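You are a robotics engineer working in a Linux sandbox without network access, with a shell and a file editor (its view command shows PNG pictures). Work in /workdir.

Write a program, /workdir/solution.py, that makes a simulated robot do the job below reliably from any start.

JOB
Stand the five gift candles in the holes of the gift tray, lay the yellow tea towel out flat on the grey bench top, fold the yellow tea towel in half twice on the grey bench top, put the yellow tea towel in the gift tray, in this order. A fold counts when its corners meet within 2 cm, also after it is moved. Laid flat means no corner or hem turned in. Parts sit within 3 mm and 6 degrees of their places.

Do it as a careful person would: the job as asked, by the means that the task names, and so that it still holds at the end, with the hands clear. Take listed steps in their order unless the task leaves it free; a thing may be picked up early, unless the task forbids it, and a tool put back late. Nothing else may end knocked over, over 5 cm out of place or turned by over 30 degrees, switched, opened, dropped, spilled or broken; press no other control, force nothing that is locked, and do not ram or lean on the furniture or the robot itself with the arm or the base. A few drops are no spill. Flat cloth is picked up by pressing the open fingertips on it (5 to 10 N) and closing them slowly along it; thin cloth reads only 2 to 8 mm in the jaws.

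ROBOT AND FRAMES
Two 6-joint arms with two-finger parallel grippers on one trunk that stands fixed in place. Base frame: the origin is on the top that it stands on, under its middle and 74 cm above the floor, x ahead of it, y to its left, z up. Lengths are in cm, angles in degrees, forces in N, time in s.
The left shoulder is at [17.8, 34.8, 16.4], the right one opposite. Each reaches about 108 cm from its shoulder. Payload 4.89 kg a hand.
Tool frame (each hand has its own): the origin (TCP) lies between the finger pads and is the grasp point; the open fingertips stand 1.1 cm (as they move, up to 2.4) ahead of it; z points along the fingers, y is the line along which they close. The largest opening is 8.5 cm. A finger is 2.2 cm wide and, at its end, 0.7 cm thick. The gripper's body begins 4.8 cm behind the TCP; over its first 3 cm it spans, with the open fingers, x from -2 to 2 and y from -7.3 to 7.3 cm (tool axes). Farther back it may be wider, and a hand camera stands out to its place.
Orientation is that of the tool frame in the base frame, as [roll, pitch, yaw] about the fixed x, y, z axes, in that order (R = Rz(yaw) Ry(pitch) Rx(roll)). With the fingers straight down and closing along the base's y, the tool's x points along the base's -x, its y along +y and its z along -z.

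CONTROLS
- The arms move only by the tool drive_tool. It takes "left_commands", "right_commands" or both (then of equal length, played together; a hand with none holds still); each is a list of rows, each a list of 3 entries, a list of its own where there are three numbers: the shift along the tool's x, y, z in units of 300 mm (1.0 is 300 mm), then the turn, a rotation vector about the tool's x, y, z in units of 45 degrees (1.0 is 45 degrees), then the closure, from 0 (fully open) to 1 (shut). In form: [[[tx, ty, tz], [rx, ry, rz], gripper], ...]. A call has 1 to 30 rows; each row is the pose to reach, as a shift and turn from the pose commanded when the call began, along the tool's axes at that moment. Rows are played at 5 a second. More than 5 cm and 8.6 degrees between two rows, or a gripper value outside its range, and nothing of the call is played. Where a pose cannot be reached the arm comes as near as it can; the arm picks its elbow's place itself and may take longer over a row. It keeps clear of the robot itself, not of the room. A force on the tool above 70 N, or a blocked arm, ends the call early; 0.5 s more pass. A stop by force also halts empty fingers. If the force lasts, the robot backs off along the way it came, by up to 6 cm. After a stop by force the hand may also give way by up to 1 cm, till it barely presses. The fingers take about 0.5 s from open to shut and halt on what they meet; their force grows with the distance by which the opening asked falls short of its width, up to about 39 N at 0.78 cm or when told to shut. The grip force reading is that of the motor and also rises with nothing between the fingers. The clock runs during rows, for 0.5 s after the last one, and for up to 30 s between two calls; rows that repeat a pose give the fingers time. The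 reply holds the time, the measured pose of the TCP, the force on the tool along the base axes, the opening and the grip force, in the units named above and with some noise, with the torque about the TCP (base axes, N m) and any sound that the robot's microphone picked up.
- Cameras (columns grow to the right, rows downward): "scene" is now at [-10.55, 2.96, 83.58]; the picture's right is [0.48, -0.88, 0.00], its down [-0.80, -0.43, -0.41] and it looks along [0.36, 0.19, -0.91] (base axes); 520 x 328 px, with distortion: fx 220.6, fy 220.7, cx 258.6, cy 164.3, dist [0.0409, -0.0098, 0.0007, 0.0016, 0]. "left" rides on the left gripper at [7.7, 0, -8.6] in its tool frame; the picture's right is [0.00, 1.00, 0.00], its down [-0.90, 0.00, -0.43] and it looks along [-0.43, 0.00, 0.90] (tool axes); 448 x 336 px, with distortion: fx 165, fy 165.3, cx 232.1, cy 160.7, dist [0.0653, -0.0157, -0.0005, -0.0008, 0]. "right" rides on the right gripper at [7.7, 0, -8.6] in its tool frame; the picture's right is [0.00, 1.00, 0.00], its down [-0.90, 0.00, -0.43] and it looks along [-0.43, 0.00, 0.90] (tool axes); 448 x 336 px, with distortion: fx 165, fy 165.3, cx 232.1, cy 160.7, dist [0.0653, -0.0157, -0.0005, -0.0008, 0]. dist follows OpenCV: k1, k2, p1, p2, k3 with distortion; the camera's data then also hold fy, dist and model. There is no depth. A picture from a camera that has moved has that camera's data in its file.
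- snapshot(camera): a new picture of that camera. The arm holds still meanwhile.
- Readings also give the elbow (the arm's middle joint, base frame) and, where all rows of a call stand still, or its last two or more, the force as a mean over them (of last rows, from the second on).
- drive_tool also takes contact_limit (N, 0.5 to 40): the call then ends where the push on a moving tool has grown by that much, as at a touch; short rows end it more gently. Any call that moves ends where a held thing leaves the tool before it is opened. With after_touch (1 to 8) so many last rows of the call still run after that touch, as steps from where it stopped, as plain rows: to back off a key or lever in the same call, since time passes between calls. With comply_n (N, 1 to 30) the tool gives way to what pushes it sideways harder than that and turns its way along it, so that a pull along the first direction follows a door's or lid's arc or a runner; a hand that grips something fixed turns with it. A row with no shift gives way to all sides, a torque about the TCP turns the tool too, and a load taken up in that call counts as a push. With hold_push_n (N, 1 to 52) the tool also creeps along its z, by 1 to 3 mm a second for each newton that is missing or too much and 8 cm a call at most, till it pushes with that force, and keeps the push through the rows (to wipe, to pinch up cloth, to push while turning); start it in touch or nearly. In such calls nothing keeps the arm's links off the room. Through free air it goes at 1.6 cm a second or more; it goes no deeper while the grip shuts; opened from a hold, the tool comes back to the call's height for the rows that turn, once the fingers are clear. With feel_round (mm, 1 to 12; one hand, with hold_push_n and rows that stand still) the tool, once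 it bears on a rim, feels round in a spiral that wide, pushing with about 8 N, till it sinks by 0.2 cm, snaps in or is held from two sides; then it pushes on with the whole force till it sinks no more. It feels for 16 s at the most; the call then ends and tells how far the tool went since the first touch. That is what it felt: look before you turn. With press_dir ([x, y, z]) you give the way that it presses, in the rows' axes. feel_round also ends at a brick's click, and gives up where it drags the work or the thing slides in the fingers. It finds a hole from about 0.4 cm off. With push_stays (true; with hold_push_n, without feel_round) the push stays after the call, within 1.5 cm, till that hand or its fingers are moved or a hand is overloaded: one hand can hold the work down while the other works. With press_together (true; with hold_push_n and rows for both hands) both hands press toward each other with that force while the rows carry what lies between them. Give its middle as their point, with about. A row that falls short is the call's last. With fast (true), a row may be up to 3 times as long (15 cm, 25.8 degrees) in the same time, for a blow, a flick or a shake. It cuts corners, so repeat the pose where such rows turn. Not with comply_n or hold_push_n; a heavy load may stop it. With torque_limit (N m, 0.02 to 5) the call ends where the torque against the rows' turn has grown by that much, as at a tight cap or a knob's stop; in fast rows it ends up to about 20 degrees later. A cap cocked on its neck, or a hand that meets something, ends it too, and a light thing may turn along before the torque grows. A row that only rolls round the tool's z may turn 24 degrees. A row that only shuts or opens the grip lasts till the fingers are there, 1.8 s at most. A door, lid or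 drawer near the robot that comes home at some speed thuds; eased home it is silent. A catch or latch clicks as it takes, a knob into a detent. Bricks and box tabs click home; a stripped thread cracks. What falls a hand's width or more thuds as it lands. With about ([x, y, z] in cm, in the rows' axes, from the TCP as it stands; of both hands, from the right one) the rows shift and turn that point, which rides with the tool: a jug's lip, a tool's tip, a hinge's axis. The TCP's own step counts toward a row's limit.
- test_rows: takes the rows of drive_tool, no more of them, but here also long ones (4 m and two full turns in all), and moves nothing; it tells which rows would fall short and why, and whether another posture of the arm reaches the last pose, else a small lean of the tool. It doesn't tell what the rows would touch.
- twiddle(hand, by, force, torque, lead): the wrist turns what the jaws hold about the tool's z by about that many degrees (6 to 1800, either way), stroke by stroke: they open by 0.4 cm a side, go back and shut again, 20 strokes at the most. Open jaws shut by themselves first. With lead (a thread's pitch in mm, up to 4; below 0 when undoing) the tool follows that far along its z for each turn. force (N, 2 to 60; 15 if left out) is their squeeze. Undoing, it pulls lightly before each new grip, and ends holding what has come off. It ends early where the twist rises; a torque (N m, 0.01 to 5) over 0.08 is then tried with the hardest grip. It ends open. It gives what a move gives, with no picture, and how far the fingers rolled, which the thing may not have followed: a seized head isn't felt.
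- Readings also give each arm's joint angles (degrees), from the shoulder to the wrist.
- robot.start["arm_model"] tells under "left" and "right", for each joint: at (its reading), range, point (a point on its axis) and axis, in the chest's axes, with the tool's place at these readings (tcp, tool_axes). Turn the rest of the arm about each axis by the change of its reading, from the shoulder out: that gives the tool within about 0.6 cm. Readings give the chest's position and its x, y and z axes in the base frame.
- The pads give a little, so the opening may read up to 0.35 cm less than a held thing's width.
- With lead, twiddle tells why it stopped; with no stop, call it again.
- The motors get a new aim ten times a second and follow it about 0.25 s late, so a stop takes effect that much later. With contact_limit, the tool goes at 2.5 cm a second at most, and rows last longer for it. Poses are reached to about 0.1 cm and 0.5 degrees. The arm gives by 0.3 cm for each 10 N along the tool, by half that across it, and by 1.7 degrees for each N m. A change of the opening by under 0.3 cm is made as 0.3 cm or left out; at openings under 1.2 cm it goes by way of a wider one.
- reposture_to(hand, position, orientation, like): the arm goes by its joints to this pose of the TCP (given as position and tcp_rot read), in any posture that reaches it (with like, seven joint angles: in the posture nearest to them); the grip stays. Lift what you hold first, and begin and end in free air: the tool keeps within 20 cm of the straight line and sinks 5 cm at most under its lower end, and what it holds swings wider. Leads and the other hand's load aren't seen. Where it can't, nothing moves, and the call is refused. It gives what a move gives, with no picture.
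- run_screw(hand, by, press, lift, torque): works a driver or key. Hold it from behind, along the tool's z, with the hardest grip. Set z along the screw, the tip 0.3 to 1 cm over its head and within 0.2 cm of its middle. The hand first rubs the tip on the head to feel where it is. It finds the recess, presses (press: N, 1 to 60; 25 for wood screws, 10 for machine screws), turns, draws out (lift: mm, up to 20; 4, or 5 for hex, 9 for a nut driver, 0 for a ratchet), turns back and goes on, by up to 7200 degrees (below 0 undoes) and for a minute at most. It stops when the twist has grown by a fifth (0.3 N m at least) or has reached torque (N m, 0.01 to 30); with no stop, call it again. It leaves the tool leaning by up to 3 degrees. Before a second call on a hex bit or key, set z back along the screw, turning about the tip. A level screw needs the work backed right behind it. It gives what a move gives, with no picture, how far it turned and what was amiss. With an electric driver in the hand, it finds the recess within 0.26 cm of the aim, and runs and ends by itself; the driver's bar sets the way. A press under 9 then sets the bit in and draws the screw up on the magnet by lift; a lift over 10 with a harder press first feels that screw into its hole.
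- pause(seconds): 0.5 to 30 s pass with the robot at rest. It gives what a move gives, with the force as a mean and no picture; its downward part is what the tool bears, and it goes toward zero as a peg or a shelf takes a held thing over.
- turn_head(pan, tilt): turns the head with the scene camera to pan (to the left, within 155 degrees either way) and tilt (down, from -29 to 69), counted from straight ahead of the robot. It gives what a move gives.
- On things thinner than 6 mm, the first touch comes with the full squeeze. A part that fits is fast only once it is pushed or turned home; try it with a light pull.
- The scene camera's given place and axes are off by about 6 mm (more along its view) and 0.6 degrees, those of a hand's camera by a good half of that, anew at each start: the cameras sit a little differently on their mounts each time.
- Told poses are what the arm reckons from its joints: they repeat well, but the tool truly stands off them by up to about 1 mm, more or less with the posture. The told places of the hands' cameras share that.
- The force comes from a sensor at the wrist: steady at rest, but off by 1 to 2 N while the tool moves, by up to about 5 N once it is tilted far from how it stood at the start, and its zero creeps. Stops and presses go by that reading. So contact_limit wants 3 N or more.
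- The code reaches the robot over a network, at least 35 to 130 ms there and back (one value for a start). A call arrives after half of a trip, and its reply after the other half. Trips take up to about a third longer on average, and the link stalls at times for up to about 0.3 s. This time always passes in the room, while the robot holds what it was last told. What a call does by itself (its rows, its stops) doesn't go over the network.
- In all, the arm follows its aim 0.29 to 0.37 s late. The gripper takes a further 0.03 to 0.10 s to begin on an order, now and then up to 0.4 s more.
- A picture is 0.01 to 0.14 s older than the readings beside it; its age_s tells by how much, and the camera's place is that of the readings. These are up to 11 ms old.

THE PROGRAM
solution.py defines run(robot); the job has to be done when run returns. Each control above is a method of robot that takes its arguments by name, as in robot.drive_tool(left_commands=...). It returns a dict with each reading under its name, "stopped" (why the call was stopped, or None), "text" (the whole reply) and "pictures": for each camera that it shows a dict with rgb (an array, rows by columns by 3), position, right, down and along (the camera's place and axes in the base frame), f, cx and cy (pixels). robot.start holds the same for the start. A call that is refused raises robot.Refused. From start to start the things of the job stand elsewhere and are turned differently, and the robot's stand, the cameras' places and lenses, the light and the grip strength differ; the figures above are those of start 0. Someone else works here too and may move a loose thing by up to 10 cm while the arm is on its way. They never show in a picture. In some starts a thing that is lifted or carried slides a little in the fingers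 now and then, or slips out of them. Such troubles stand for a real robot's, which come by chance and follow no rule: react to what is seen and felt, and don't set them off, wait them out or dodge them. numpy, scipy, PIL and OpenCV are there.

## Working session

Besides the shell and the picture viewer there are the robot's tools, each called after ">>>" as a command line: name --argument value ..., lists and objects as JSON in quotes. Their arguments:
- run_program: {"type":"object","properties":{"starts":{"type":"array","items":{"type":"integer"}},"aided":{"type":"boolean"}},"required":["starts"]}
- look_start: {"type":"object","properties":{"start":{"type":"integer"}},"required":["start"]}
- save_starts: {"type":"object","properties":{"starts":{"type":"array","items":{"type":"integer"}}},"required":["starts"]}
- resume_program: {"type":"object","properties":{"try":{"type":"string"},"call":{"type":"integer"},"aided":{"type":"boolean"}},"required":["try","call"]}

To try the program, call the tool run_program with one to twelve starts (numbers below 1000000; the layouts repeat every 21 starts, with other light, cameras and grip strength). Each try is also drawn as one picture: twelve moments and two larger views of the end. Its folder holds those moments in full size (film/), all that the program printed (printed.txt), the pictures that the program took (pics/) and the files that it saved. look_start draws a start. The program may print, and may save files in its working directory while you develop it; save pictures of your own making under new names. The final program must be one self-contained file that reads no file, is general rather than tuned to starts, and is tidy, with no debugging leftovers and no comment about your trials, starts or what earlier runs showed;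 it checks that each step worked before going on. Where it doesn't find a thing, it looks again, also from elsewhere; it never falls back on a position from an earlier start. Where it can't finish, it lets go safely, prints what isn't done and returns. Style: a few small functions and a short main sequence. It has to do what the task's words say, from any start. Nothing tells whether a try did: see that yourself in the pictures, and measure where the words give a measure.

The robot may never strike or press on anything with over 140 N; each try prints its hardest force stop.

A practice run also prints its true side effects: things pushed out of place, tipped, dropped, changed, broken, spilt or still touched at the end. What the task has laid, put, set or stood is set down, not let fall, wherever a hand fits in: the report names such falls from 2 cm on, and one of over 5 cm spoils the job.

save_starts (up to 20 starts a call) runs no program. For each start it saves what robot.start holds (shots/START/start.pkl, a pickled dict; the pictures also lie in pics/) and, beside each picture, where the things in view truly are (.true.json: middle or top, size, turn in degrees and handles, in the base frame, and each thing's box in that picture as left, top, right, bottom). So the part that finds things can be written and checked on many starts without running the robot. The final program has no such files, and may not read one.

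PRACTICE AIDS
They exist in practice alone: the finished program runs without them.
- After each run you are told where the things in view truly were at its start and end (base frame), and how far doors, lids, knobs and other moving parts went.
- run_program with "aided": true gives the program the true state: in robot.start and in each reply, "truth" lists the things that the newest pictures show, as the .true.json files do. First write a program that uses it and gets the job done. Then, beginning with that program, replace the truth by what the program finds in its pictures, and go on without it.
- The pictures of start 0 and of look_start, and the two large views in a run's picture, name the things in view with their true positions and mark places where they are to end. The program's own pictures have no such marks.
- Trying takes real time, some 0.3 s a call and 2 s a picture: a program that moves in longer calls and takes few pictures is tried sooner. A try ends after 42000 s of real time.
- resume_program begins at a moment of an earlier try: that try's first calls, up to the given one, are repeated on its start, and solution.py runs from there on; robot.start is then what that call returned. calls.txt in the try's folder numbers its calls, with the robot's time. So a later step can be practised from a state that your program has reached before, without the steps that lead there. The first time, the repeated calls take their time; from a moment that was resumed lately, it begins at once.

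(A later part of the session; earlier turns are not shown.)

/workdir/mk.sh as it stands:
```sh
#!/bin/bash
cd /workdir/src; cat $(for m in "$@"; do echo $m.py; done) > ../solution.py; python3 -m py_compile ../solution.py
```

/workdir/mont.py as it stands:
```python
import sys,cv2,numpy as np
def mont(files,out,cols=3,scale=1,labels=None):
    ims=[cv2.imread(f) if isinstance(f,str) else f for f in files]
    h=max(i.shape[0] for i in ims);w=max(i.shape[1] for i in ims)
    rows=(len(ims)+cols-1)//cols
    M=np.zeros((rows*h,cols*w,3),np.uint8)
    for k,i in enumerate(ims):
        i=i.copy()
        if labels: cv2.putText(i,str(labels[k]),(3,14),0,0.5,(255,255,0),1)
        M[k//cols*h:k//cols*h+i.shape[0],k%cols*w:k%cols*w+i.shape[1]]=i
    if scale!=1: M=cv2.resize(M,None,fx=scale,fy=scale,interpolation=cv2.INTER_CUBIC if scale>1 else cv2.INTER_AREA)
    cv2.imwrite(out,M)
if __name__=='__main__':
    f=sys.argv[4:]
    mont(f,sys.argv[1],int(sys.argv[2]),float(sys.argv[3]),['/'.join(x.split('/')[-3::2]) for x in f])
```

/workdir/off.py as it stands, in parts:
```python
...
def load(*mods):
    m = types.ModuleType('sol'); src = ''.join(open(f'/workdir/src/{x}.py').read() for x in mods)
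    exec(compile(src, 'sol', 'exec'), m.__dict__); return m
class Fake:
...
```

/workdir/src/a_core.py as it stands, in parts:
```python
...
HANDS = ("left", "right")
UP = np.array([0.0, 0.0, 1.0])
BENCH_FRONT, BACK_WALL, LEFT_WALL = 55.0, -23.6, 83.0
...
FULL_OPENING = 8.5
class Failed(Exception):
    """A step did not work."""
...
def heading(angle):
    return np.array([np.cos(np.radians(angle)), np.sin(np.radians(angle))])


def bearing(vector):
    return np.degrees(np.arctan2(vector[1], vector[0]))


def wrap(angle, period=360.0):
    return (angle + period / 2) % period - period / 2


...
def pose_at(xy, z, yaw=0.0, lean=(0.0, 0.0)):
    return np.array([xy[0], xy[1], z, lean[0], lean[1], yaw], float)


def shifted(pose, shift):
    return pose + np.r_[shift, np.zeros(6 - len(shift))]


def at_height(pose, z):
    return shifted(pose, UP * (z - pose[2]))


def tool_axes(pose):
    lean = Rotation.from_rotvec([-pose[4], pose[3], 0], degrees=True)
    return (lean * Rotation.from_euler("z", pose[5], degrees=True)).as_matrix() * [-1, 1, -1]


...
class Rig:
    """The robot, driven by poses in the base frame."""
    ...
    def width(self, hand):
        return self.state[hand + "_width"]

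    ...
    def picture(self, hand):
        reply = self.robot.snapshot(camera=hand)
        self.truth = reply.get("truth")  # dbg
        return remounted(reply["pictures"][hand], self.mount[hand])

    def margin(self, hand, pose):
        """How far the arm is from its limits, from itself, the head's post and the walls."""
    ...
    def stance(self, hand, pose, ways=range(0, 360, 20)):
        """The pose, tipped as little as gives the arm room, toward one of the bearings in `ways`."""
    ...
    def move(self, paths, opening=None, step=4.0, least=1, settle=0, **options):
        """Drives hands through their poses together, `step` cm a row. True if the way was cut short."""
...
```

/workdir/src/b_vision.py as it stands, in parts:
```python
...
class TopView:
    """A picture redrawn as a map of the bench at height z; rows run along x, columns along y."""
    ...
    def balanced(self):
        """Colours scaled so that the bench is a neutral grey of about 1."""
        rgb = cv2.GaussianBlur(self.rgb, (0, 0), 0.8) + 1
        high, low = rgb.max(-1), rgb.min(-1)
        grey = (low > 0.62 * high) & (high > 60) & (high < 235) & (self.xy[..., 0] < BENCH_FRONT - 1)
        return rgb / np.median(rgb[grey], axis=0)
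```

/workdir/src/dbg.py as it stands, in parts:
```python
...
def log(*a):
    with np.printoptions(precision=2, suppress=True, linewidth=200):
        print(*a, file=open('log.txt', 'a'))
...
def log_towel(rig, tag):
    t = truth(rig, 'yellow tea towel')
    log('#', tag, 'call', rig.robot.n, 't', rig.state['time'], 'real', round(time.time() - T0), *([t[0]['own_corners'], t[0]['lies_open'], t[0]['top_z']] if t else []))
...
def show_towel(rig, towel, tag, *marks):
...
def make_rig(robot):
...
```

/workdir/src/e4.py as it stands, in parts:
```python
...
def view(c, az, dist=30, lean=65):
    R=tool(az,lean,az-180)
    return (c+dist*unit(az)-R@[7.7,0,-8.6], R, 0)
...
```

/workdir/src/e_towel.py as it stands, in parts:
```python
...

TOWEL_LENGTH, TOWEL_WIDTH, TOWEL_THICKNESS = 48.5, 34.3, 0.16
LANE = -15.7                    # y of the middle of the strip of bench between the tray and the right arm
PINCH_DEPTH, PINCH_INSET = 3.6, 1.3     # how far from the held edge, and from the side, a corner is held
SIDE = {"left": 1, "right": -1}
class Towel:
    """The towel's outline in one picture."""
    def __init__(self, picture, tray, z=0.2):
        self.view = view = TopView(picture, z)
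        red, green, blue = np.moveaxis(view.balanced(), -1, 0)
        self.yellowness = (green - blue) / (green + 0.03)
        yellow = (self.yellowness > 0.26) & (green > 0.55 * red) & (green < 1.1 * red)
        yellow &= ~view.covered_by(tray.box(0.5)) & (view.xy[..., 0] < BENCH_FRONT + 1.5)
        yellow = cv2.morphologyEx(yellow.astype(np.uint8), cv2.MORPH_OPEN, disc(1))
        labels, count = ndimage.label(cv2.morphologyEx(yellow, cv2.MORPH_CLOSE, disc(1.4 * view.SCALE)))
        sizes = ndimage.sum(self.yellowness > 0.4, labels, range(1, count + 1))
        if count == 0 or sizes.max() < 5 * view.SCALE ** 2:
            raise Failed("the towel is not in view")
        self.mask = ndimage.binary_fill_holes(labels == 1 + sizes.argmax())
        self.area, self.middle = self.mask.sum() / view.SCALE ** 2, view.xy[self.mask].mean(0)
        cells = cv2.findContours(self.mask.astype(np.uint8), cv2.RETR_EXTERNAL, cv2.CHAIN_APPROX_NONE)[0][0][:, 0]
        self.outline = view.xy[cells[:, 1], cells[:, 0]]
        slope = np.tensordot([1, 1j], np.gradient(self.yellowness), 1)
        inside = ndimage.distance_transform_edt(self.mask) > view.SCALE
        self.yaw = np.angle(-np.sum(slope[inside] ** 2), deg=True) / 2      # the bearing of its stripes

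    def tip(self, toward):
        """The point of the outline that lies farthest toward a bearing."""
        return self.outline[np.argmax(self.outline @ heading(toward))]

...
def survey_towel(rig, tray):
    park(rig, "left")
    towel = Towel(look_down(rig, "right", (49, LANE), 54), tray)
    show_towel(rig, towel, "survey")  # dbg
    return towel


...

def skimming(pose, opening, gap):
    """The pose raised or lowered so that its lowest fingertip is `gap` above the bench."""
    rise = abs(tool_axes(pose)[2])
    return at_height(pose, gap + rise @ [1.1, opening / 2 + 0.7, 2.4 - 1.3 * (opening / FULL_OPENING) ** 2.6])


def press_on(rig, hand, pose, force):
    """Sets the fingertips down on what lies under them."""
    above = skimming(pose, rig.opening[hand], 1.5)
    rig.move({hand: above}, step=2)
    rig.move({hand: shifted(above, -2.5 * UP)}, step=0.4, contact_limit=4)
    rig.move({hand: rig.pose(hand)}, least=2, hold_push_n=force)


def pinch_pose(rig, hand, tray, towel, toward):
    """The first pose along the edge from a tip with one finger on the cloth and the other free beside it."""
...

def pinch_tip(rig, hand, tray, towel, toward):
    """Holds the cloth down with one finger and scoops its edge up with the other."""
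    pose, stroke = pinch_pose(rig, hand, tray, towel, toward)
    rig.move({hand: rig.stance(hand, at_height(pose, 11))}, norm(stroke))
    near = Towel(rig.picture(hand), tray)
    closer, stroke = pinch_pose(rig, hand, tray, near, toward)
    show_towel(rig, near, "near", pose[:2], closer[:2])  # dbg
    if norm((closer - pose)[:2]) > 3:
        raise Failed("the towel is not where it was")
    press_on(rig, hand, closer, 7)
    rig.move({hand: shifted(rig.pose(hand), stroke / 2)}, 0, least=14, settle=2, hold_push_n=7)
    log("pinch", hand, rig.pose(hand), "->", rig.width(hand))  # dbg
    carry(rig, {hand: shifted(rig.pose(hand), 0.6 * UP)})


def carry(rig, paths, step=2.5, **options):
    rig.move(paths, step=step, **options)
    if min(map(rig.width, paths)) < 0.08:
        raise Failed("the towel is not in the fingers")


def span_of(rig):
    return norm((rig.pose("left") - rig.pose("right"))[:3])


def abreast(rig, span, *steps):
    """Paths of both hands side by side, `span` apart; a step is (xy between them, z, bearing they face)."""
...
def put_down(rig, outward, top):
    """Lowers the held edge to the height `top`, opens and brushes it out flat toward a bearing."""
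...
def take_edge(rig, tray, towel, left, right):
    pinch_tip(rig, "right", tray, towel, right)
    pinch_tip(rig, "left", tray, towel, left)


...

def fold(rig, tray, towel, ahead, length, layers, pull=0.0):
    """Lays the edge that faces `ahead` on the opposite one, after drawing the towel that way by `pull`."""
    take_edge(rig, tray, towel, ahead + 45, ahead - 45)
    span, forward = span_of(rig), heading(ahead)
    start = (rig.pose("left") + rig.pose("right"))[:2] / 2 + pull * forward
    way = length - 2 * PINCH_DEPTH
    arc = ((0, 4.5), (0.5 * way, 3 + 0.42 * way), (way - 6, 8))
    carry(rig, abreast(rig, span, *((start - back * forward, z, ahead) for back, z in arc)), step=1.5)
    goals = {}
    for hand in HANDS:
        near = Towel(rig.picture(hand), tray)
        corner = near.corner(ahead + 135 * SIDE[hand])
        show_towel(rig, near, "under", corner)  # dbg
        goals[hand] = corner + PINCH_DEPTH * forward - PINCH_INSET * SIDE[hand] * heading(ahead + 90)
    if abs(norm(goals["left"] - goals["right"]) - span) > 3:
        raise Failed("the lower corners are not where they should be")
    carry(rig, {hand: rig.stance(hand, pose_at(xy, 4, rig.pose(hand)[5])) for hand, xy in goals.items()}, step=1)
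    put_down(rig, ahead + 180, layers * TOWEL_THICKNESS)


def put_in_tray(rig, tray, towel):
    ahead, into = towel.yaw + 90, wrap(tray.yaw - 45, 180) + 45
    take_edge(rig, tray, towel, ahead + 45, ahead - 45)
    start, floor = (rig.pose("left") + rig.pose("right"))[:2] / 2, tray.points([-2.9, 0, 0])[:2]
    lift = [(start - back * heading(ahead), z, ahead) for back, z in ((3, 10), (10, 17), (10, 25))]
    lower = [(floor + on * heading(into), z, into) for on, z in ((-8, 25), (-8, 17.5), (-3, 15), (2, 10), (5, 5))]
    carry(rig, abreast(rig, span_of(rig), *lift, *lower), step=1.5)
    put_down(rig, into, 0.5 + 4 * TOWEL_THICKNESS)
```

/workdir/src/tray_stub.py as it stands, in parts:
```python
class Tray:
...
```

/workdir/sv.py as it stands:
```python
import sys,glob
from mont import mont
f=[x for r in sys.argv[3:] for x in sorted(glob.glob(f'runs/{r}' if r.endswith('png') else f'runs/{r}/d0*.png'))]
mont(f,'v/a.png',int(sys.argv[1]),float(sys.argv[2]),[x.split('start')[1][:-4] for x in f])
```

View /workdir/runs/015_start4/film.png

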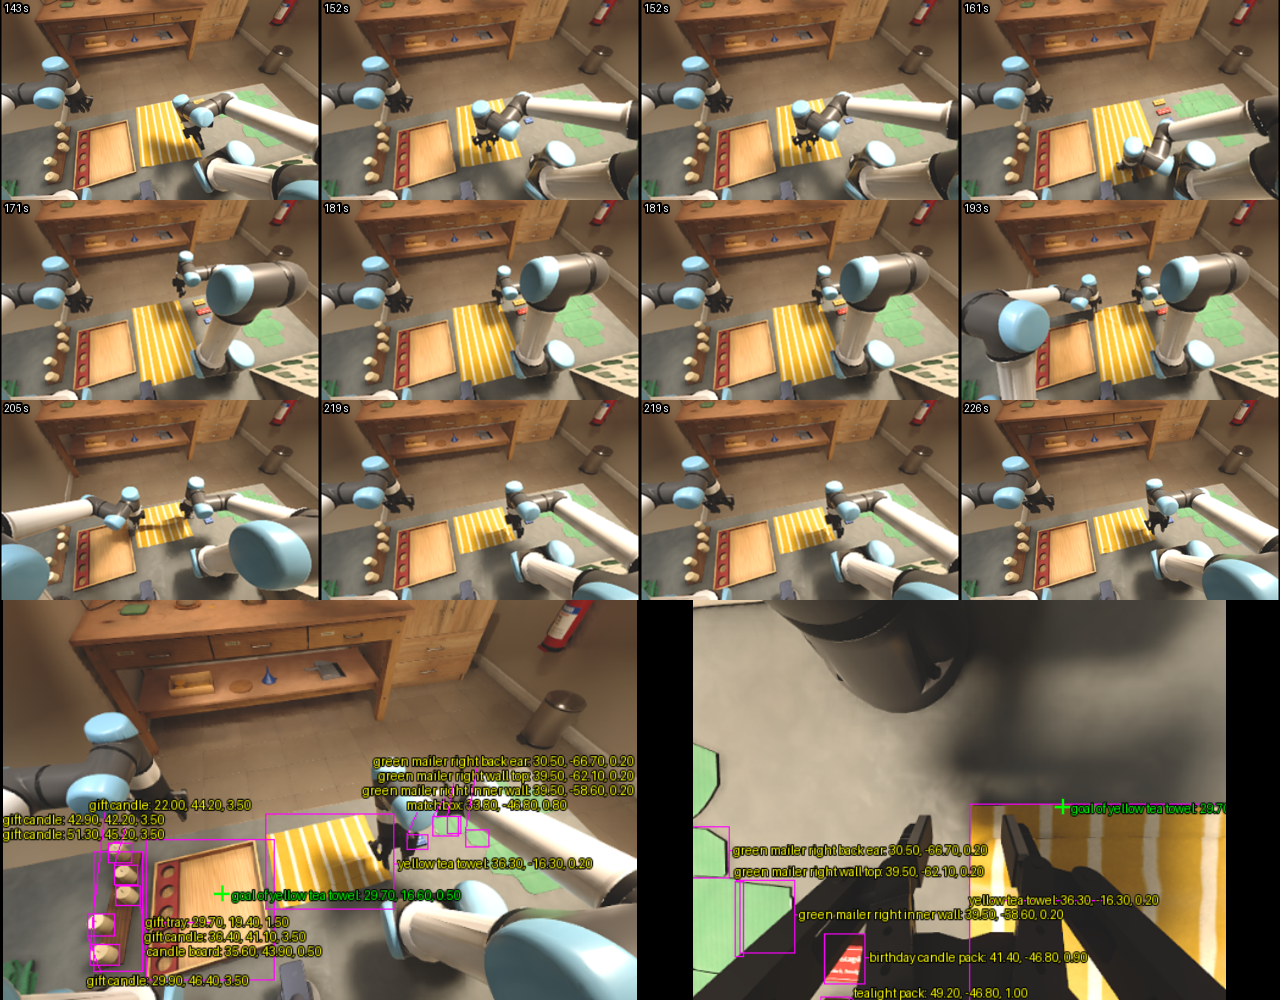

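```bash
cd /workdir && python3 - <<'EOF'
from PIL import Image
fs=['124_left','125_right','128_left','130_left','134_left','140_right']
W=Image.new('RGB',(3*560,2*420))
for i,f in enumerate(fs):
    im=Image.open(f'runs/015_start4/pics/{f}.png').crop((90,40,370,250)).resize((560,420),Image.LANCZOS)
    W.paste(im,((i%3)*560,(i//3)*420))
W.save('v/a.png')
EOF
```

```text
(no output)
```

View /workdir/v/a.png

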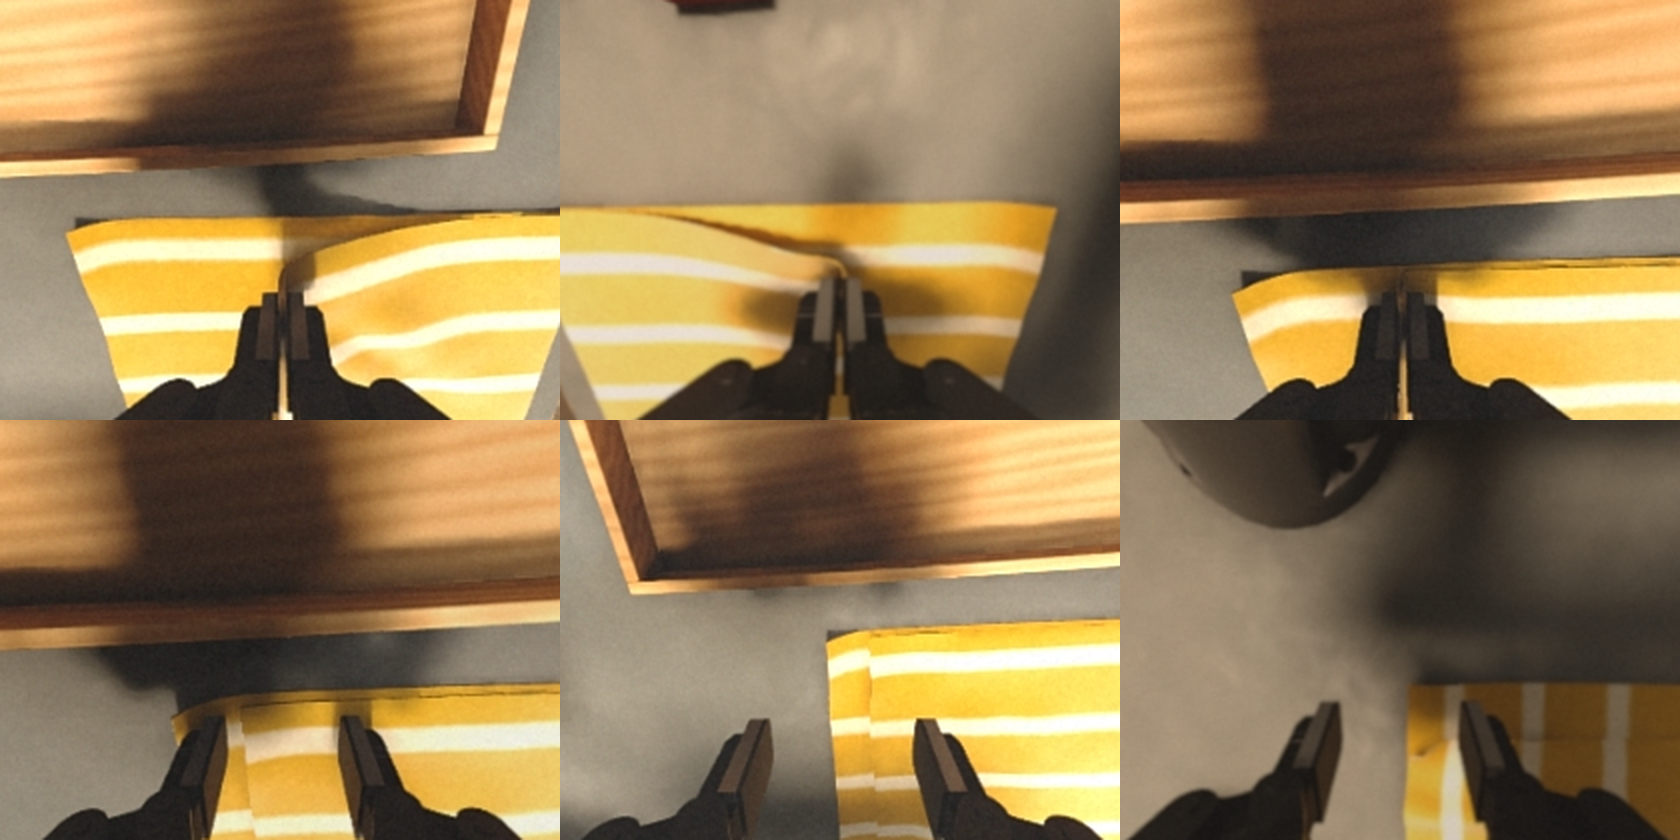

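```bash
cd /workdir && python3 - <<'EOF'
s=open('src/e_towel.py').read()
s=s.replace("48.5, 34.3, 0.16","49.3, 34.3, 0.16")
a=s.index('def fold('); b=s.index('def put_in_tray')
s=s[:a]+'''def lay_over(rig, tray, ahead, length, layers, pull=0.0):
    """Lays the held edge, which faces `ahead`, on the opposite one, after drawing the towel on by `pull`."""
    span, forward, radius = span_of(rig), heading(ahead), length / 2 - PINCH_DEPTH
    crease = (rig.pose("left") + rig.pose("right"))[:2] / 2 + (pull - radius) * forward
    for angles in ((6,), (30, 60, 90), (115,), (140,), (155,)):
        arc = [(radius - 0.5) * heading(angle) for angle in angles]
        carry(rig, abreast(rig, span, *((crease + on * forward, z + 2.6, ahead) for on, z in arc)), step=1.5)
        rig.picture("left"); log_towel(rig, f"arc {angles} {crease}")  # dbg
    goals = {}
    for hand in HANDS:
        near = Towel(rig.picture(hand), tray)
        corner = near.corner(ahead + 135 * SIDE[hand])
        show_towel(rig, near, "under", corner)  # dbg
        goals[hand] = corner + PINCH_DEPTH * forward - PINCH_INSET * SIDE[hand] * heading(ahead + 90)
    if abs(norm(goals["left"] - goals["right"]) - span) > 3:
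        raise Failed("the lower corners are not where they should be")
    carry(rig, {hand: rig.stance(hand, pose_at(xy, 4, rig.pose(hand)[5])) for hand, xy in goals.items()}, step=1)
    put_down(rig, ahead + 180, layers * TOWEL_THICKNESS)


def fold(rig, tray, towel, ahead, length, layers, pull=0.0):
    take_edge(rig, tray, towel, ahead + 45, ahead - 45)
    lay_over(rig, tray, ahead, length, layers, pull)


'''+s[b:]
# the close look corrects only the place of the tip
a=s.index('def pinch_tip'); b=s.index('def carry')
s=s[:a]+'''def pinch_tip(rig, hand, tray, towel, toward):
    """Holds the cloth down with one finger and scoops its edge up with the other."""
    pose, stroke = pinch_pose(rig, hand, tray, towel, toward)
    rig.move({hand: rig.stance(hand, at_height(pose, 11))}, norm(stroke))
    near = Towel(rig.picture(hand), tray)
    moved = near.corner(toward) - towel.corner(toward)
    show_towel(rig, near, "near", pose[:2], moved)  # dbg
    if norm(moved) > 2:
        raise Failed("the towel is not where it was")
    press_on(rig, hand, shifted(pose, moved), 7)
    rig.move({hand: shifted(rig.pose(hand), stroke / 2)}, 0, least=14, settle=2, hold_push_n=7)
    log("pinch", hand, rig.pose(hand), "->", rig.width(hand))  # dbg
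    carry(rig, {hand: shifted(rig.pose(hand), 0.6 * UP)})


'''+s[b:]
open('src/e_towel.py','w').write(s)
EOF
cat > src/x4.py <<'EOF'
def run(robot):
    rig = make_rig(robot); tray = Tray((29.7, 19.4), 92)
    try:
        lay_over(rig, tray, -1.2, TOWEL_LENGTH, 2, 20)
        towel = survey_towel(rig, tray)
        fold(rig, tray, towel, towel.yaw - 90, TOWEL_WIDTH, 4, max(0, towel.tip(90)[1] + 1))
        towel = survey_towel(rig, tray)
        put_in_tray(rig, tray, towel)
        towel = survey_towel(rig, tray)
    except Failed as e:
        log('FAILED', e); rig.picture('right'); log_towel(rig, 'end')
EOF
./mk.sh a_core dbg b_vision tray_stub e_towel x4
cat > lq.sh <<'EOF'
#!/bin/bash
for r in "$@"; do echo "== $r"; grep -v '^   \. \|^   ! ' runs/$r/log.txt | sed 's/ real [0-9]*//; s/, /,/g' | cut -c1-190; done
EOF
chmod +x lq.sh
```

```text
(no output)
```

>>> resume_program --try "015_start4" --call 91 --aided true

```text
start 4: the program ran to its end; ended at 230 s after 27 calls; force stops 0; side effects: none; picture: runs/016_start4/film.png
truly, at the start (base frame, cm): gift tray middle [29.8, 16.3, 1.5], turned 108.0 degrees; gift candle middle [51.3, 45.2, 3.5], turned 55.0 degrees; gift candle middle [42.9, 42.2, 3.5], turned -175.0 degrees; gift candle middle [36.4, 41.1, 3.5], turned -144.0 degrees; gift candle middle [29.9, 46.4, 3.5], turned 134.0 degrees; gift candle middle [22.0, 44.2, 3.5], turned 89.0 degrees; yellow tea towel middle [30.9, -11.1, 2.0], its own corners [[19.2, -15.7, 0.1], [25.7, -9.3, 0.1], [27.1, -4.6, 0.1], [49.3, -16.7, 0.1]], 25% lying open; grey bench top top [15.7, -10.4, 0.0], turned -90.0 degrees; gift tray top [30.7, 13.6, 0.5], turned 108.0 degrees; tealight pack middle [49.2, -46.8, 1.0], turned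 93.0 degrees; birthday candle pack middle [41.4, -46.8, 0.9], turned 93.0 degrees; matchbox middle [33.8, -46.8, 0.8], turned 93.0 degrees; candle board middle [35.6, 43.9, 0.5], turned 89.0 degrees
truly, at the end (base frame, cm): gift tray middle [29.7, 19.4, 1.5], turned 92.0 degrees; gift candle middle [51.3, 45.2, 3.5], turned 55.0 degrees; gift candle middle [42.9, 42.2, 3.5], turned -175.0 degrees; gift candle middle [36.4, 41.1, 3.5], turned -144.0 degrees; gift candle middle [29.9, 46.4, 3.5], turned 134.0 degrees; gift candle middle [22.0, 44.2, 3.5], turned 89.0 degrees; yellow tea towel middle [35.6, -17.0, 0.2], its own corners [[21.1, -32.2, 0.7], [26.2, 1.5, 0.8], [32.0, 0.8, 0.5], [26.7, -31.7, 1.8]], 50% lying open; grey bench top top [15.7, -10.4, 0.0], turned -90.0 degrees; gift tray top [29.7, 16.6, 0.5], turned 92.0 degrees; matchbox middle [33.8, -46.8, 0.8], turned 93.0 degrees; candle board middle [35.6, 43.9, 0.5], turned 89.0 degrees; tealight pack middle [49.2, -46.8, 1.0], turned 93.0 degrees; green mailer right inner wall middle [39.5, -58.6, 0.2], turned to 0.0 degrees (shut 90.0, open 0.0); green mailer right wall top middle [39.5, -62.1, 0.2], turned to 0.0 degrees (shut 90.0, open 0.0); green mailer right back ear middle [30.5, -66.7, 0.2], turned to 0.0 degrees (shut 90.0, open 0.0); green mailer right lid wing middle [21.3, -67.7, 0.2], turned to 0.0 degrees (shut 90.0, open 0.0)
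truly, parts that move: green mailer right inner wall turns from 90 (shut) to 0 (open) degrees: 0 at the start, 0 to 0 on the way, 0 at the end; green mailer right back ear turns from 90 (shut) to 0 (open) degrees: 0 at the start, 0 to 0 on the way, 0 at the end; green mailer right lid wing turns from 90 (shut) to 0 (open) degrees: 0 at the start, 0 to 0 on the way, 0 at the end; green mailer right wall top turns from 90 (shut) to 0 (open) degrees: 0 at the start, 0 to 0 on the way, 0 at the end
```

```bash
cd /workdir && ./lq.sh 016_start4 && python3 sv.py 5 0.9 016_start4
```

```text
== 016_start4
# arc (6,) [ 51.07523028 -16.48301046] call 2 t 197.8 [[25.6,-33.2,0.9],[26.2,1.0,1.0],[72.0,0.4,2.2],[71.2,-31.8,2.0]] 0.97 3.9
# arc (30,60,90) [ 51.07523028 -16.48301046] call 4 t 203.1 [[25.7,-33.2,0.9],[26.3,1.0,1.0],[51.6,0.7,20.8],[50.8,-31.6,20.6]] 0.56 22.5
# arc (115,) [ 51.07523028 -16.48301046] call 6 t 205.4 [[25.7,-33.2,0.9],[26.3,1.0,1.0],[42.8,0.9,18.7],[42.1,-31.1,18.6]] 0.51 20.4
# arc (140,) [ 51.07523028 -16.48301046] call 8 t 207.6 [[25.7,-33.2,0.9],[26.3,1.0,1.0],[35.8,1.1,13.3],[35.0,-31.1,13.1]] 0.51 15.0
# arc (155,) [ 51.07523028 -16.48301046] call 10 t 209.3 [[25.7,-33.2,0.9],[26.3,1.0,1.0],[32.9,1.1,8.9],[32.2,-31.0,8.7]] 0.51 10.5
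# under call 11 t 209.3 [[25.7,-33.2,0.9],[26.3,1.0,1.0],[32.9,1.1,8.9],[32.2,-31.0,8.7]] 0.51 10.5
  area 352 [25.82  0.67]
# under call 12 t 209.3 [[25.7,-33.2,0.9],[26.3,1.0,1.0],[32.9,1.1,8.9],[32.2,-31.0,8.7]] 0.51 10.5
  area 308 [ 25.77 -33.37]
# put_down call 15 t 214.0 [[24.9,-33.4,0.5],[26.3,1.0,1.0],[29.5,1.1,0.5],[29.4,-31.7,0.4]] 0.51 2.2
# put_down call 17 t 215.8 [[24.4,-33.0,0.6],[26.2,1.0,0.9],[29.3,1.1,0.6],[28.8,-31.8,0.7]] 0.51 1.8
# put_down call 19 t 217.5 [[21.1,-32.2,0.7],[26.1,1.5,0.5],[32.0,0.8,0.5],[25.6,-31.6,0.8]] 0.5 1.4
# put_down call 21 t 219.8 [[21.1,-32.2,0.7],[26.2,1.5,0.8],[32.0,0.8,0.5],[26.7,-31.7,1.8]] 0.5 1.8
# survey call 24 t 226.7 [[21.1,-32.2,0.7],[26.2,1.5,0.8],[32.0,0.8,0.5],[26.7,-31.7,1.8]] 0.5 1.8
  area 846
# near call 26 t 230.1 [[21.1,-32.2,0.7],[26.2,1.5,0.8],[32.0,0.8,0.5],[26.7,-31.7,1.8]] 0.5 1.8
  area 189 [ 22.25 -31.53] [1.3  6.23]
FAILED the towel is not where it was
# end call 27 t 230.1 [[21.1,-32.2,0.7],[26.2,1.5,0.8],[32.0,0.8,0.5],[26.7,-31.7,1.8]] 0.5 1.8
```

View /workdir/v/a.png

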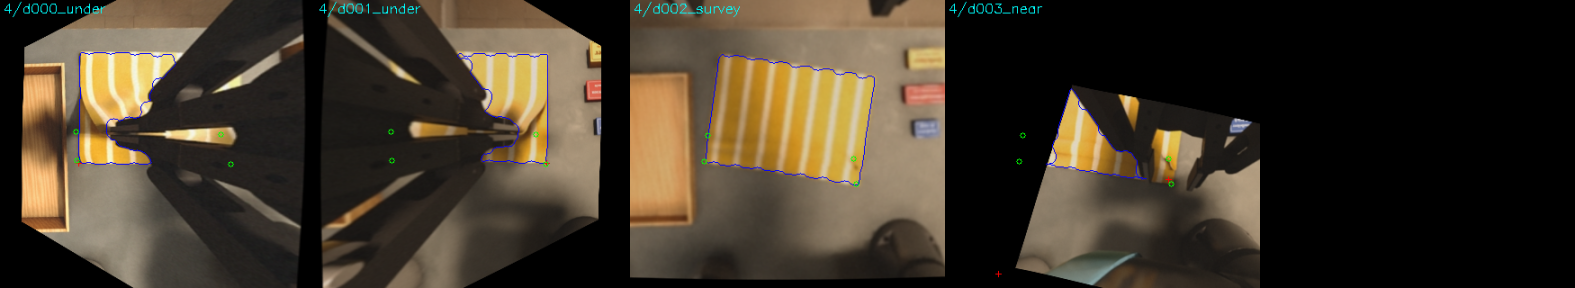

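```bash
cd /workdir && python3 - <<'EOF'
s=open('src/e_towel.py').read()
a=s.index('def lay_over('); b=s.index('def put_in_tray')
s=s[:a]+'''def slide(rig, places, pivot, shift, turn):
    """Moves the cloth under the fingertips: turns it about a pivot, which is shifted meanwhile."""
    paths = {}
    for hand, place in places.items():
        arm = np.subtract(place, pivot)
        paths[hand] = np.array([pose_at(pivot + part * np.array(shift) + norm(arm) * heading(bearing(arm) + part * turn),
                                        2, (part - 0.5) * turn) for part in np.linspace(0, 1, 2 + int(abs(turn) / 12))])
    rig.move({hand: rig.stance(hand, at_height(path[0], 11)) for hand, path in paths.items()}, 6)
    for hand, path in paths.items():
        press_on(rig, hand, path[0], 7)
    rig.move({hand: path[1:] + rig.pose(hand) - path[0] for hand, path in paths.items()}, step=0.6)
    rig.move({hand: rig.stance(hand, shifted(rig.pose(hand), 6 * UP)) for hand in paths})


def under_hem(hand, x, y, z, opening):
    """The pose that points at the bench's front edge from outside, with its lower fingertip at x, y, z."""
    pose = pose_at((x, y), z, -90 * SIDE[hand], (55, 0))
    _, across, along = tool_axes(pose).T
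    return shifted(pose, np.sign(across[2]) * opening / 2 * across - finger_reach(opening) * along)


def take_overhang(rig, tray, towel):
    """Takes the corners that stand out over the bench's front edge by their faces; gives the lengths held."""
    ys = {hand: towel.corner(towel.yaw + 45 * SIDE[hand])[1] - 1.6 * SIDE[hand] for hand in HANDS}
    rig.move({hand: [pose_at((58, y), 16, -60 * SIDE[hand], (20, 0)), under_hem(hand, 63, y, 2, 8)] for hand, y in ys.items()}, 8)
    held = {}
    for hand in HANDS:
        near = Towel(rig.picture(hand), tray)
        corner = near.corner(45 * SIDE[hand])
        show_towel(rig, near, "hem", corner)  # dbg
        ys[hand], held[hand] = corner[1] - 1.6 * SIDE[hand], corner[0] - BENCH_FRONT - 0.5
    for x, z, opening in ((63, -4, 8), (56, -4, 8), (55.5, 0.1, 2), (55.4, 0.3, 0)):
        rig.move({hand: under_hem(hand, x, y, z, opening) for hand, y in ys.items()}, opening, step=1.5, least=4)
        rig.picture("left"); log_towel(rig, "take")  # dbg
    log("held", held, [rig.width(hand) for hand in HANDS])  # dbg
    return held


def lay_over(rig, tray, held, length, layers):
    """Lays the held far edge on the near one."""
    span, radius = span_of(rig), length / 2 - np.mean(list(held.values()))
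    crease = np.array([52, LANE])
    for angles in ((6,), (30, 60, 90, 115, 140, 155)):
        arc = [(radius - 0.5) * heading(angle) for angle in angles]
        carry(rig, abreast(rig, span, *((crease + (on, 0), z + 2.6, 0) for on, z in arc)), step=1.5)
        rig.picture("left"); log_towel(rig, f"arc {angles} {crease}")  # dbg
    goals = {}
    for hand in HANDS:
        near = Towel(rig.picture(hand), tray)
        corner = near.corner(135 * SIDE[hand])
        show_towel(rig, near, "under", corner)  # dbg
        goals[hand] = corner + (held[hand], -1.6 * SIDE[hand])
    if abs(norm(goals["left"] - goals["right"]) - span) > 3:
        raise Failed("the lower corners are not where they should be")
    carry(rig, {hand: rig.stance(hand, pose_at(xy, 4, rig.pose(hand)[5])) for hand, xy in goals.items()}, step=1)
    put_down(rig, 180, layers * TOWEL_THICKNESS)


'''+s[b:]
s=s.replace("(view.xy[..., 0] < BENCH_FRONT + 1.5)","(view.xy[..., 0] < BENCH_FRONT + 12)")
s=s.replace('''def skimming(''','''def finger_reach(opening):
    return 2.4 - 1.3 * (opening / FULL_OPENING) ** 2.6


def skimming(''').replace("opening / 2 + 0.7, 2.4 - 1.3 * (opening / FULL_OPENING) ** 2.6])","opening / 2 + 0.7, finger_reach(opening)])")
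open('src/e_towel.py','w').write(s)
EOF
cat off.py; cat > /tmp/t.py <<'EOF'
import sys; sys.path.insert(0,'/workdir'); sys.path.insert(0,'/workdir/src')
import off, cam, numpy as np, glob
g=off.load('a_core','dbg','b_vision','tray_stub','e_towel'); 
globals().update(g if isinstance(g,dict) else vars(g))
rig=Rig(off.Fake(4))
for h,y in (('left',0),('right',-31),('left',-5)):
    print(h,[round(rig.margin(h,under_hem(h,x,y,z,o)),1) for x,z,o in ((63,2,8),(63,-4,8),(56,-4,8),(55.4,.3,0))], under_hem(h,63,y,2,8).round(1))
for f in ['runs/015_start4/pics/103_right.png']+[sorted(glob.glob(r+'/pics/*right.png'))[-1] for r in glob.glob('runs/012*')]:
    v=TopView(cam.load(f),0.2); b=v.balanced()
    for x,y in ((50,-15),(62,10),(60,-40),(65,-5)):
        r,gr,bl=b[int((x+10)*5),int((y+70)*5)]; print((x,y),np.round([r,gr,bl,(gr-bl)/(gr+.03),gr/r],2),end=' ')
    print()
EOF
python3 /tmp/t.py
```

```text
import pickle, sys, types
def load(*mods):
    m = types.ModuleType('sol'); src = ''.join(open(f'/workdir/src/{x}.py').read() for x in mods)
    exec(compile(src, 'sol', 'exec'), m.__dict__); return m
class Fake:
    def __init__(self, s=0): self.start = pickle.load(open(f'/workdir/shots/{s}/start.pkl', 'rb'))
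def things(s):
    import json
    seen = {}
    for c in ('scene', 'left', 'right'):
        for t in json.load(open(f'/workdir/shots/{s}/pics/000_{c}.true.json'))['things']:
            t.pop('box', None); seen[json.dumps(t)] = t
    return list(seen.values())
left [np.float64(-1.3), np.float64(0.4), np.float64(6.5), np.float64(4.1)] [ 61.8  -0.    6.   55.    0.  -90. ]
right [np.float64(9.6), np.float64(10.3), np.float64(15.8), np.float64(14.6)] [ 61.8 -31.    6.   55.    0.   90. ]
left [np.float64(-3.7), np.float64(-3.1), np.float64(3.9), np.float64(1.5)] [ 61.8  -5.    6.   55.    0.  -90. ]
(50, -15) [1.42 1.24 0.89 0.27 0.88] (62, 10) [0.3  0.26 0.25 0.06 0.87] (60, -40) [0.46 0.38 0.34 0.09 0.82] (65, -5) [0.91 0.77 0.7  0.09 0.85] 
(50, -15) [1.67 1.62 1.31 0.19 0.97] (62, 10) [ 0.61  0.58  0.58 -0.01  0.95] (60, -40) [ 0.25  0.25  0.27 -0.07  0.98] (65, -5) [1.06 0.95 0.84 0.11 0.89] 
(50, -15) [1.49 1.38 1.14 0.17 0.92] (62, 10) [ 0.64  0.59  0.6  -0.03  0.92] (60, -40) [ 0.31  0.28  0.29 -0.01  0.9 ] (65, -5) [0.91 0.77 0.71 0.08 0.85] 
(50, -15) [1.72 1.83 1.66 0.09 1.06] (62, 10) [ 0.32  0.31  0.32 -0.03  0.99] (60, -40) [0.45 0.44 0.44 0.01 0.98] (65, -5) [1.09 0.97 0.86 0.11 0.89] 
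(50, -15) [ 0.99  0.97  1.01 -0.04  0.98] (62, 10) [ 0.82  0.78  0.82 -0.04  0.95] (60, -40) [ 0.4   0.38  0.39 -0.04  0.95] (65, -5) [0.95 0.84 0.77 0.08 0.89] 
(50, -15) [ 1.06  1.03  1.06 -0.03  0.98] (62, 10) [ 0.8   0.78  0.82 -0.05  0.97] (60, -40) [ 0.34  0.33  0.36 -0.06  0.98] (65, -5) [1.06 0.94 0.86 0.08 0.89] 
(50, -15) [1.45 1.44 1.2  0.16 1.  ] (62, 10) [ 0.81  0.74  0.76 -0.03  0.92] (60, -40) [ 0.29  0.27  0.3  -0.07  0.95] (65, -5) [0.94 0.8  0.73 0.08 0.85] 
```

```bash
cd /workdir && sed -i 's/(55, 0))$/(50, 0))/; s/under_hem(hand, 63, y, 2, 8)/under_hem(hand, 61, y, 3, 8)/; s/((63, -4, 8), (56/((61, -4, 8), (56/; s/crease = np.array(\[52, LANE\])/crease = np.array([52, (rig.pose("left") + rig.pose("right"))[1] \/ 2])/' src/e_towel.py && cat > src/x4.py <<'EOF'
def to_edge(rig, tray):
    for _ in range(3):
        towel = survey_towel(rig, tray)
        skew = wrap(towel.yaw, 90)
        far = np.array([towel.corner(skew + 45), towel.corner(skew - 45)])
        log('far', far.ravel(), skew)
        if abs(far[:, 0] - 57.5).max() < 0.7: break
        slide(rig, {"right": far.mean(0) - (6, 0)}, far.mean(0), (57.5 - far[:, 0].mean(), 0), -skew)
    towel.yaw = skew
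    return towel
def run(robot):
    rig = make_rig(robot); tray = Tray((29.7, 19.4), 92)
    try:
        towel = to_edge(rig, tray)
        lay_over(rig, tray, take_overhang(rig, tray, towel), TOWEL_LENGTH, 2)
        towel = survey_towel(rig, tray)
        slide(rig, {"left": towel.middle + (-8, 11), "right": towel.middle + (8, -11)}, towel.middle, (40, -20) - towel.middle, -90 - towel.yaw)
        towel = to_edge(rig, tray)
        lay_over(rig, tray, take_overhang(rig, tray, towel), TOWEL_WIDTH, 4)
        towel = survey_towel(rig, tray)
    except Failed as e:
        log('FAILED', e); rig.picture('right'); log_towel(rig, 'end')
EOF
./mk.sh a_core dbg b_vision tray_stub e_towel x4
```

```text
(no output)
```

>>> resume_program --try "015_start4" --call 77 --aided true

```text
start 4: the program ran to its end; ended at 294 s after 84 calls; force stops 2, the hardest at 88 N; side effects: none; picture: runs/017_start4/film.png
truly, at the start (base frame, cm): gift tray middle [29.8, 16.3, 1.5], turned 108.0 degrees; gift candle middle [51.3, 45.2, 3.5], turned 55.0 degrees; gift candle middle [42.9, 42.2, 3.5], turned -175.0 degrees; gift candle middle [36.4, 41.1, 3.5], turned -144.0 degrees; gift candle middle [29.9, 46.4, 3.5], turned 134.0 degrees; gift candle middle [22.0, 44.2, 3.5], turned 89.0 degrees; yellow tea towel middle [30.9, -11.1, 2.0], its own corners [[19.2, -15.7, 0.1], [25.7, -9.3, 0.1], [27.1, -4.6, 0.1], [49.3, -16.7, 0.1]], 25% lying open; grey bench top top [15.7, -10.4, 0.0], turned -90.0 degrees; gift tray top [30.7, 13.6, 0.5], turned 108.0 degrees; tealight pack middle [49.2, -46.8, 1.0], turned 93.0 degrees; birthday candle pack middle [41.4, -46.8, 0.9], turned 93.0 degrees; matchbox middle [33.8, -46.8, 0.8], turned 93.0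 degrees; candle board middle [35.6, 43.9, 0.5], turned 89.0 degrees
truly, at the end (base frame, cm): gift tray middle [29.7, 19.4, 1.5], turned 92.0 degrees; gift candle middle [51.3, 45.2, 3.5], turned 55.0 degrees; gift candle middle [42.9, 42.2, 3.5], turned -175.0 degrees; gift candle middle [36.4, 41.1, 3.5], turned -144.0 degrees; gift candle middle [29.9, 46.4, 3.5], turned 134.0 degrees; gift candle middle [22.0, 44.2, 3.5], turned 89.0 degrees; yellow tea towel middle [39.2, -20.2, 0.6], its own corners [[31.4, -12.4, 0.1], [29.2, -14.0, 0.7], [28.6, -16.5, 0.1], [34.0, -17.0, 0.4]], 25% lying open; grey bench top top [15.7, -10.4, 0.0], turned -90.0 degrees; gift tray top [29.7, 16.6, 0.5], turned 92.0 degrees; candle board middle [35.6, 43.9, 0.5], turned 89.0 degrees
truly, parts that move: green mailer right inner wall turns from 90 (shut) to 0 (open) degrees: 0 at the start, 0 to 0 on the way, 0 at the end; green mailer right wall top turns from 90 (shut) to 0 (open) degrees: 0 at the start, 0 to 0 on the way, 0 at the end; green mailer right front ear turns from 90 (shut) to 0 (open) degrees: -0 at the start, -0 to -0 on the way, -0 at the end; green mailer right outer wall turns from 90 (shut) to 0 (open) degrees: -0 at the start, -0 to -0 on the way, -0 at the end; green mailer right back ear turns from 90 (shut) to 0 (open) degrees: 0 at the start, 0 to 0 on the way, 0 at the end; green mailer right lid wing turns from 90 (shut) to 0 (open) degrees: 0 at the start, 0 to 0 on the way, 0 at the end
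```

```bash
cd /workdir && ./lq.sh 017_start4 && python3 sv.py 5 0.9 017_start4
```

```text
== 017_start4
# survey call 3 t 169.7 [[5.9,-32.2,0.9],[6.7,2.1,1.0],[56.1,0.9,0.3],[55.1,-33.0,0.1]] 1.0 1.1
  area 1722
far [ 56.08   0.59  55.17 -33.86] -1.363413482604777
# survey call 12 t 183.7 [[7.7,-32.5,1.0],[8.3,1.6,1.0],[57.6,1.0,-0.4],[56.7,-33.0,-0.3]] 1.0 1.2
  area 1713
far [ 57.42   0.79  56.97 -34.03] -0.9139976187347614
# hem call 14 t 188.3 [[7.7,-32.5,1.0],[8.3,1.6,1.0],[57.6,1.0,-0.4],[56.7,-33.0,-0.3]] 1.0 1.2
  area 328 [58.2  0.8]
# hem call 15 t 188.3 [[7.7,-32.5,1.0],[8.3,1.6,1.0],[57.6,1.0,-0.4],[56.7,-33.0,-0.3]] 1.0 1.2
  area 421 [ 57.2 -33.6]
# take call 17 t 190.5 [[7.7,-32.5,1.0],[8.3,1.6,1.0],[57.6,1.0,-0.4],[56.7,-33.0,-0.3]] 1.0 1.2
# take call 19 t 192.2 [[7.7,-32.5,1.0],[8.3,1.6,1.0],[57.6,1.0,-0.4],[56.7,-33.0,-0.3]] 1.0 1.2
   !! stopped in row 4 (right hand): the force on the tool passed its limit at 88 N (the readings are from after the stop); the commanded pose is now the measured one
# take call 21 t 193.9 [[8.3,-32.6,0.9],[9.1,1.7,1.0],[58.3,0.8,-0.8],[56.7,-32.7,-1.2]] 1.0 1.1
# take call 23 t 196.4 [[9.3,-33.1,0.9],[9.6,1.3,1.0],[58.9,0.8,-0.3],[57.5,-32.6,-0.1]] 0.99 1.2
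held {'left': np.float64(2.700000000000003),'right': np.float64(1.7000000000000028)} [3.96,2.04]
   !! stopped in row 3 (left hand): the held thing left the tool; the commanded pose is now the measured one
# arc (6,) [ 52.    -16.405] call 25 t 197.6 [[16.1,-36.6,0.4],[12.0,-2.3,0.9],[58.2,0.3,2.7],[58.2,-31.7,1.4]] 0.93 2.7
# arc (30,60,90,115,140,155) [ 52.    -16.405] call 28 t 208.5 [[29.3,-34.1,0.4],[28.1,0.2,0.9],[32.0,0.5,12.3],[31.5,-31.8,11.8]] 0.43 13.3
# under call 29 t 208.5 [[29.3,-34.1,0.4],[28.1,0.2,0.9],[32.0,0.5,12.3],[31.5,-31.8,11.8]] 0.43 13.3
  area 319 [27.8 -0.2]
# under call 30 t 208.5 [[29.3,-34.1,0.4],[28.1,0.2,0.9],[32.0,0.5,12.3],[31.5,-31.8,11.8]] 0.43 13.3
  area 285 [ 29.4 -34.2]
# put_down call 33 t 213.2 [[29.3,-34.2,0.1],[27.9,0.2,0.1],[30.5,-0.7,3.6],[31.1,-32.2,3.1]] 0.43 4.6
   !! right hand out of reach,approached as far as the arm can: row 4 (row 4: the arm would meet the robot's body; short by 0.5 cm and 0.0 degrees)
# put_down call 35 t 214.9 [[28.5,-34.2,0.1],[25.7,0.1,0.1],[29.9,0.2,0.9],[32.5,-31.3,3.4]] 0.44 3.4
# put_down call 37 t 216.7 [[26.9,-34.1,0.1],[22.3,0.1,0.1],[26.5,0.2,1.0],[27.6,-29.9,3.6]] 0.44 3.6
# put_down call 39 t 218.4 [[26.9,-34.1,0.1],[22.3,0.1,0.1],[26.7,0.4,0.4],[31.8,-32.2,0.4]] 0.44 2.0
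# survey call 42 t 225.0 [[26.9,-34.1,0.1],[22.3,0.1,0.1],[26.7,0.4,0.4],[31.8,-32.2,0.4]] 0.44 2.0
  area 734
# survey call 55 t 256.8 [[22.6,-10.6,0.1],[57.2,-9.3,-0.3],[57.2,-13.9,0.2],[24.1,-15.6,0.4]] 0.44 2.0
  area 727
far [ 57.39  -9.15  57.84 -30.39] 0.8858409147119204
   !! margin left -2.3 [ 59.24 -10.75   8.03  46.25   0.   -86.25]
   !! left hand out of reach,approached as far as the arm can: row 18 (row 18: joint 3 at its end (1 is at the shoulder); short by 0.5 cm and 2.0 degrees)
# hem call 57 t 261.4 [[22.6,-10.6,0.1],[57.2,-9.3,-0.3],[57.2,-13.9,0.2],[24.1,-15.6,0.4]] 0.44 2.0
  area 618 [57.6 -9.4]
# hem call 58 t 261.4 [[22.6,-10.6,0.1],[57.2,-9.3,-0.3],[57.2,-13.9,0.2],[24.1,-15.6,0.4]] 0.44 2.0
  area 593 [ 58. -30.]
   !! margin left -2.7 [ 59.42 -11.    -0.11  50.     0.   -90.  ]
# take call 60 t 263.8 [[22.6,-10.6,0.1],[57.2,-9.3,-0.3],[57.2,-13.9,0.2],[24.1,-15.6,0.4]] 0.45 2.0
   !! margin left -1.5 [ 58.12 -10.98  -0.1   49.85   0.18 -89.99]
# take call 62 t 265.5 [[22.6,-10.6,0.1],[57.2,-9.3,-0.3],[57.2,-13.9,0.2],[24.1,-15.6,0.4]] 0.45 2.0
   !! stopped in row 4 (right hand): the force on the tool passed its limit at 82 N (the readings are from after the stop); the commanded pose is now the measured one
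# take call 64 t 267.2 [[23.6,-10.3,0.1],[58.0,-9.3,-0.8],[57.9,-14.0,-0.1],[25.1,-15.4,0.4]] 0.44 2.0
# take call 66 t 269.6 [[24.1,-11.1,0.1],[58.4,-9.3,-0.7],[58.4,-13.9,0.0],[25.8,-16.2,0.4]] 0.44 2.0
held {'left': np.float64(2.0999999999999943),'right': np.float64(2.5)} [4.08,2.16]
   !! stopped in row 3 (left hand): the held thing left the tool; the commanded pose is now the measured one
# arc (6,) [ 52.    -19.705] call 68 t 271.1 [[26.6,-12.6,0.1],[58.7,-9.6,2.7],[58.1,-13.8,3.5],[28.5,-17.6,0.4]] 0.41 3.5
# arc (30,60,90,115,140,155) [ 52.    -19.705] call 70 t 278.0 [[35.3,-12.0,0.1],[39.2,-9.4,8.7],[37.8,-13.5,8.7],[37.1,-17.1,0.4]] 0.21 10.8
# under call 71 t 278.0 [[35.3,-12.0,0.1],[39.2,-9.4,8.7],[37.8,-13.5,8.7],[37.1,-17.1,0.4]] 0.21 10.8
  area 120 [ 35.2 -12.2]
# under call 72 t 278.0 [[35.3,-12.0,0.1],[39.2,-9.4,8.7],[37.8,-13.4,8.7],[37.1,-17.1,0.4]] 0.21 10.8
  area 172 [ 36.8 -32.4]
# put_down call 75 t 282.1 [[35.3,-12.0,0.1],[37.5,-12.5,3.6],[35.6,-15.7,3.6],[37.5,-16.9,0.3]] 0.19 5.4
# put_down call 77 t 283.8 [[35.1,-12.0,0.1],[35.2,-14.5,3.7],[32.7,-15.9,2.3],[37.3,-16.8,0.3]] 0.23 4.6
# put_down call 79 t 285.5 [[31.4,-12.3,0.1],[31.6,-14.7,3.7],[29.1,-16.2,2.2],[33.9,-17.0,0.3]] 0.24 4.5
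# put_down call 81 t 287.2 [[31.4,-12.4,0.1],[29.2,-14.0,0.7],[28.6,-16.5,0.1],[34.0,-17.0,0.4]] 0.25 2.5
# survey call 84 t 294.1 [[31.4,-12.4,0.1],[29.2,-14.0,0.7],[28.6,-16.5,0.1],[34.0,-17.0,0.4]] 0.25 2.5
  area 409
```

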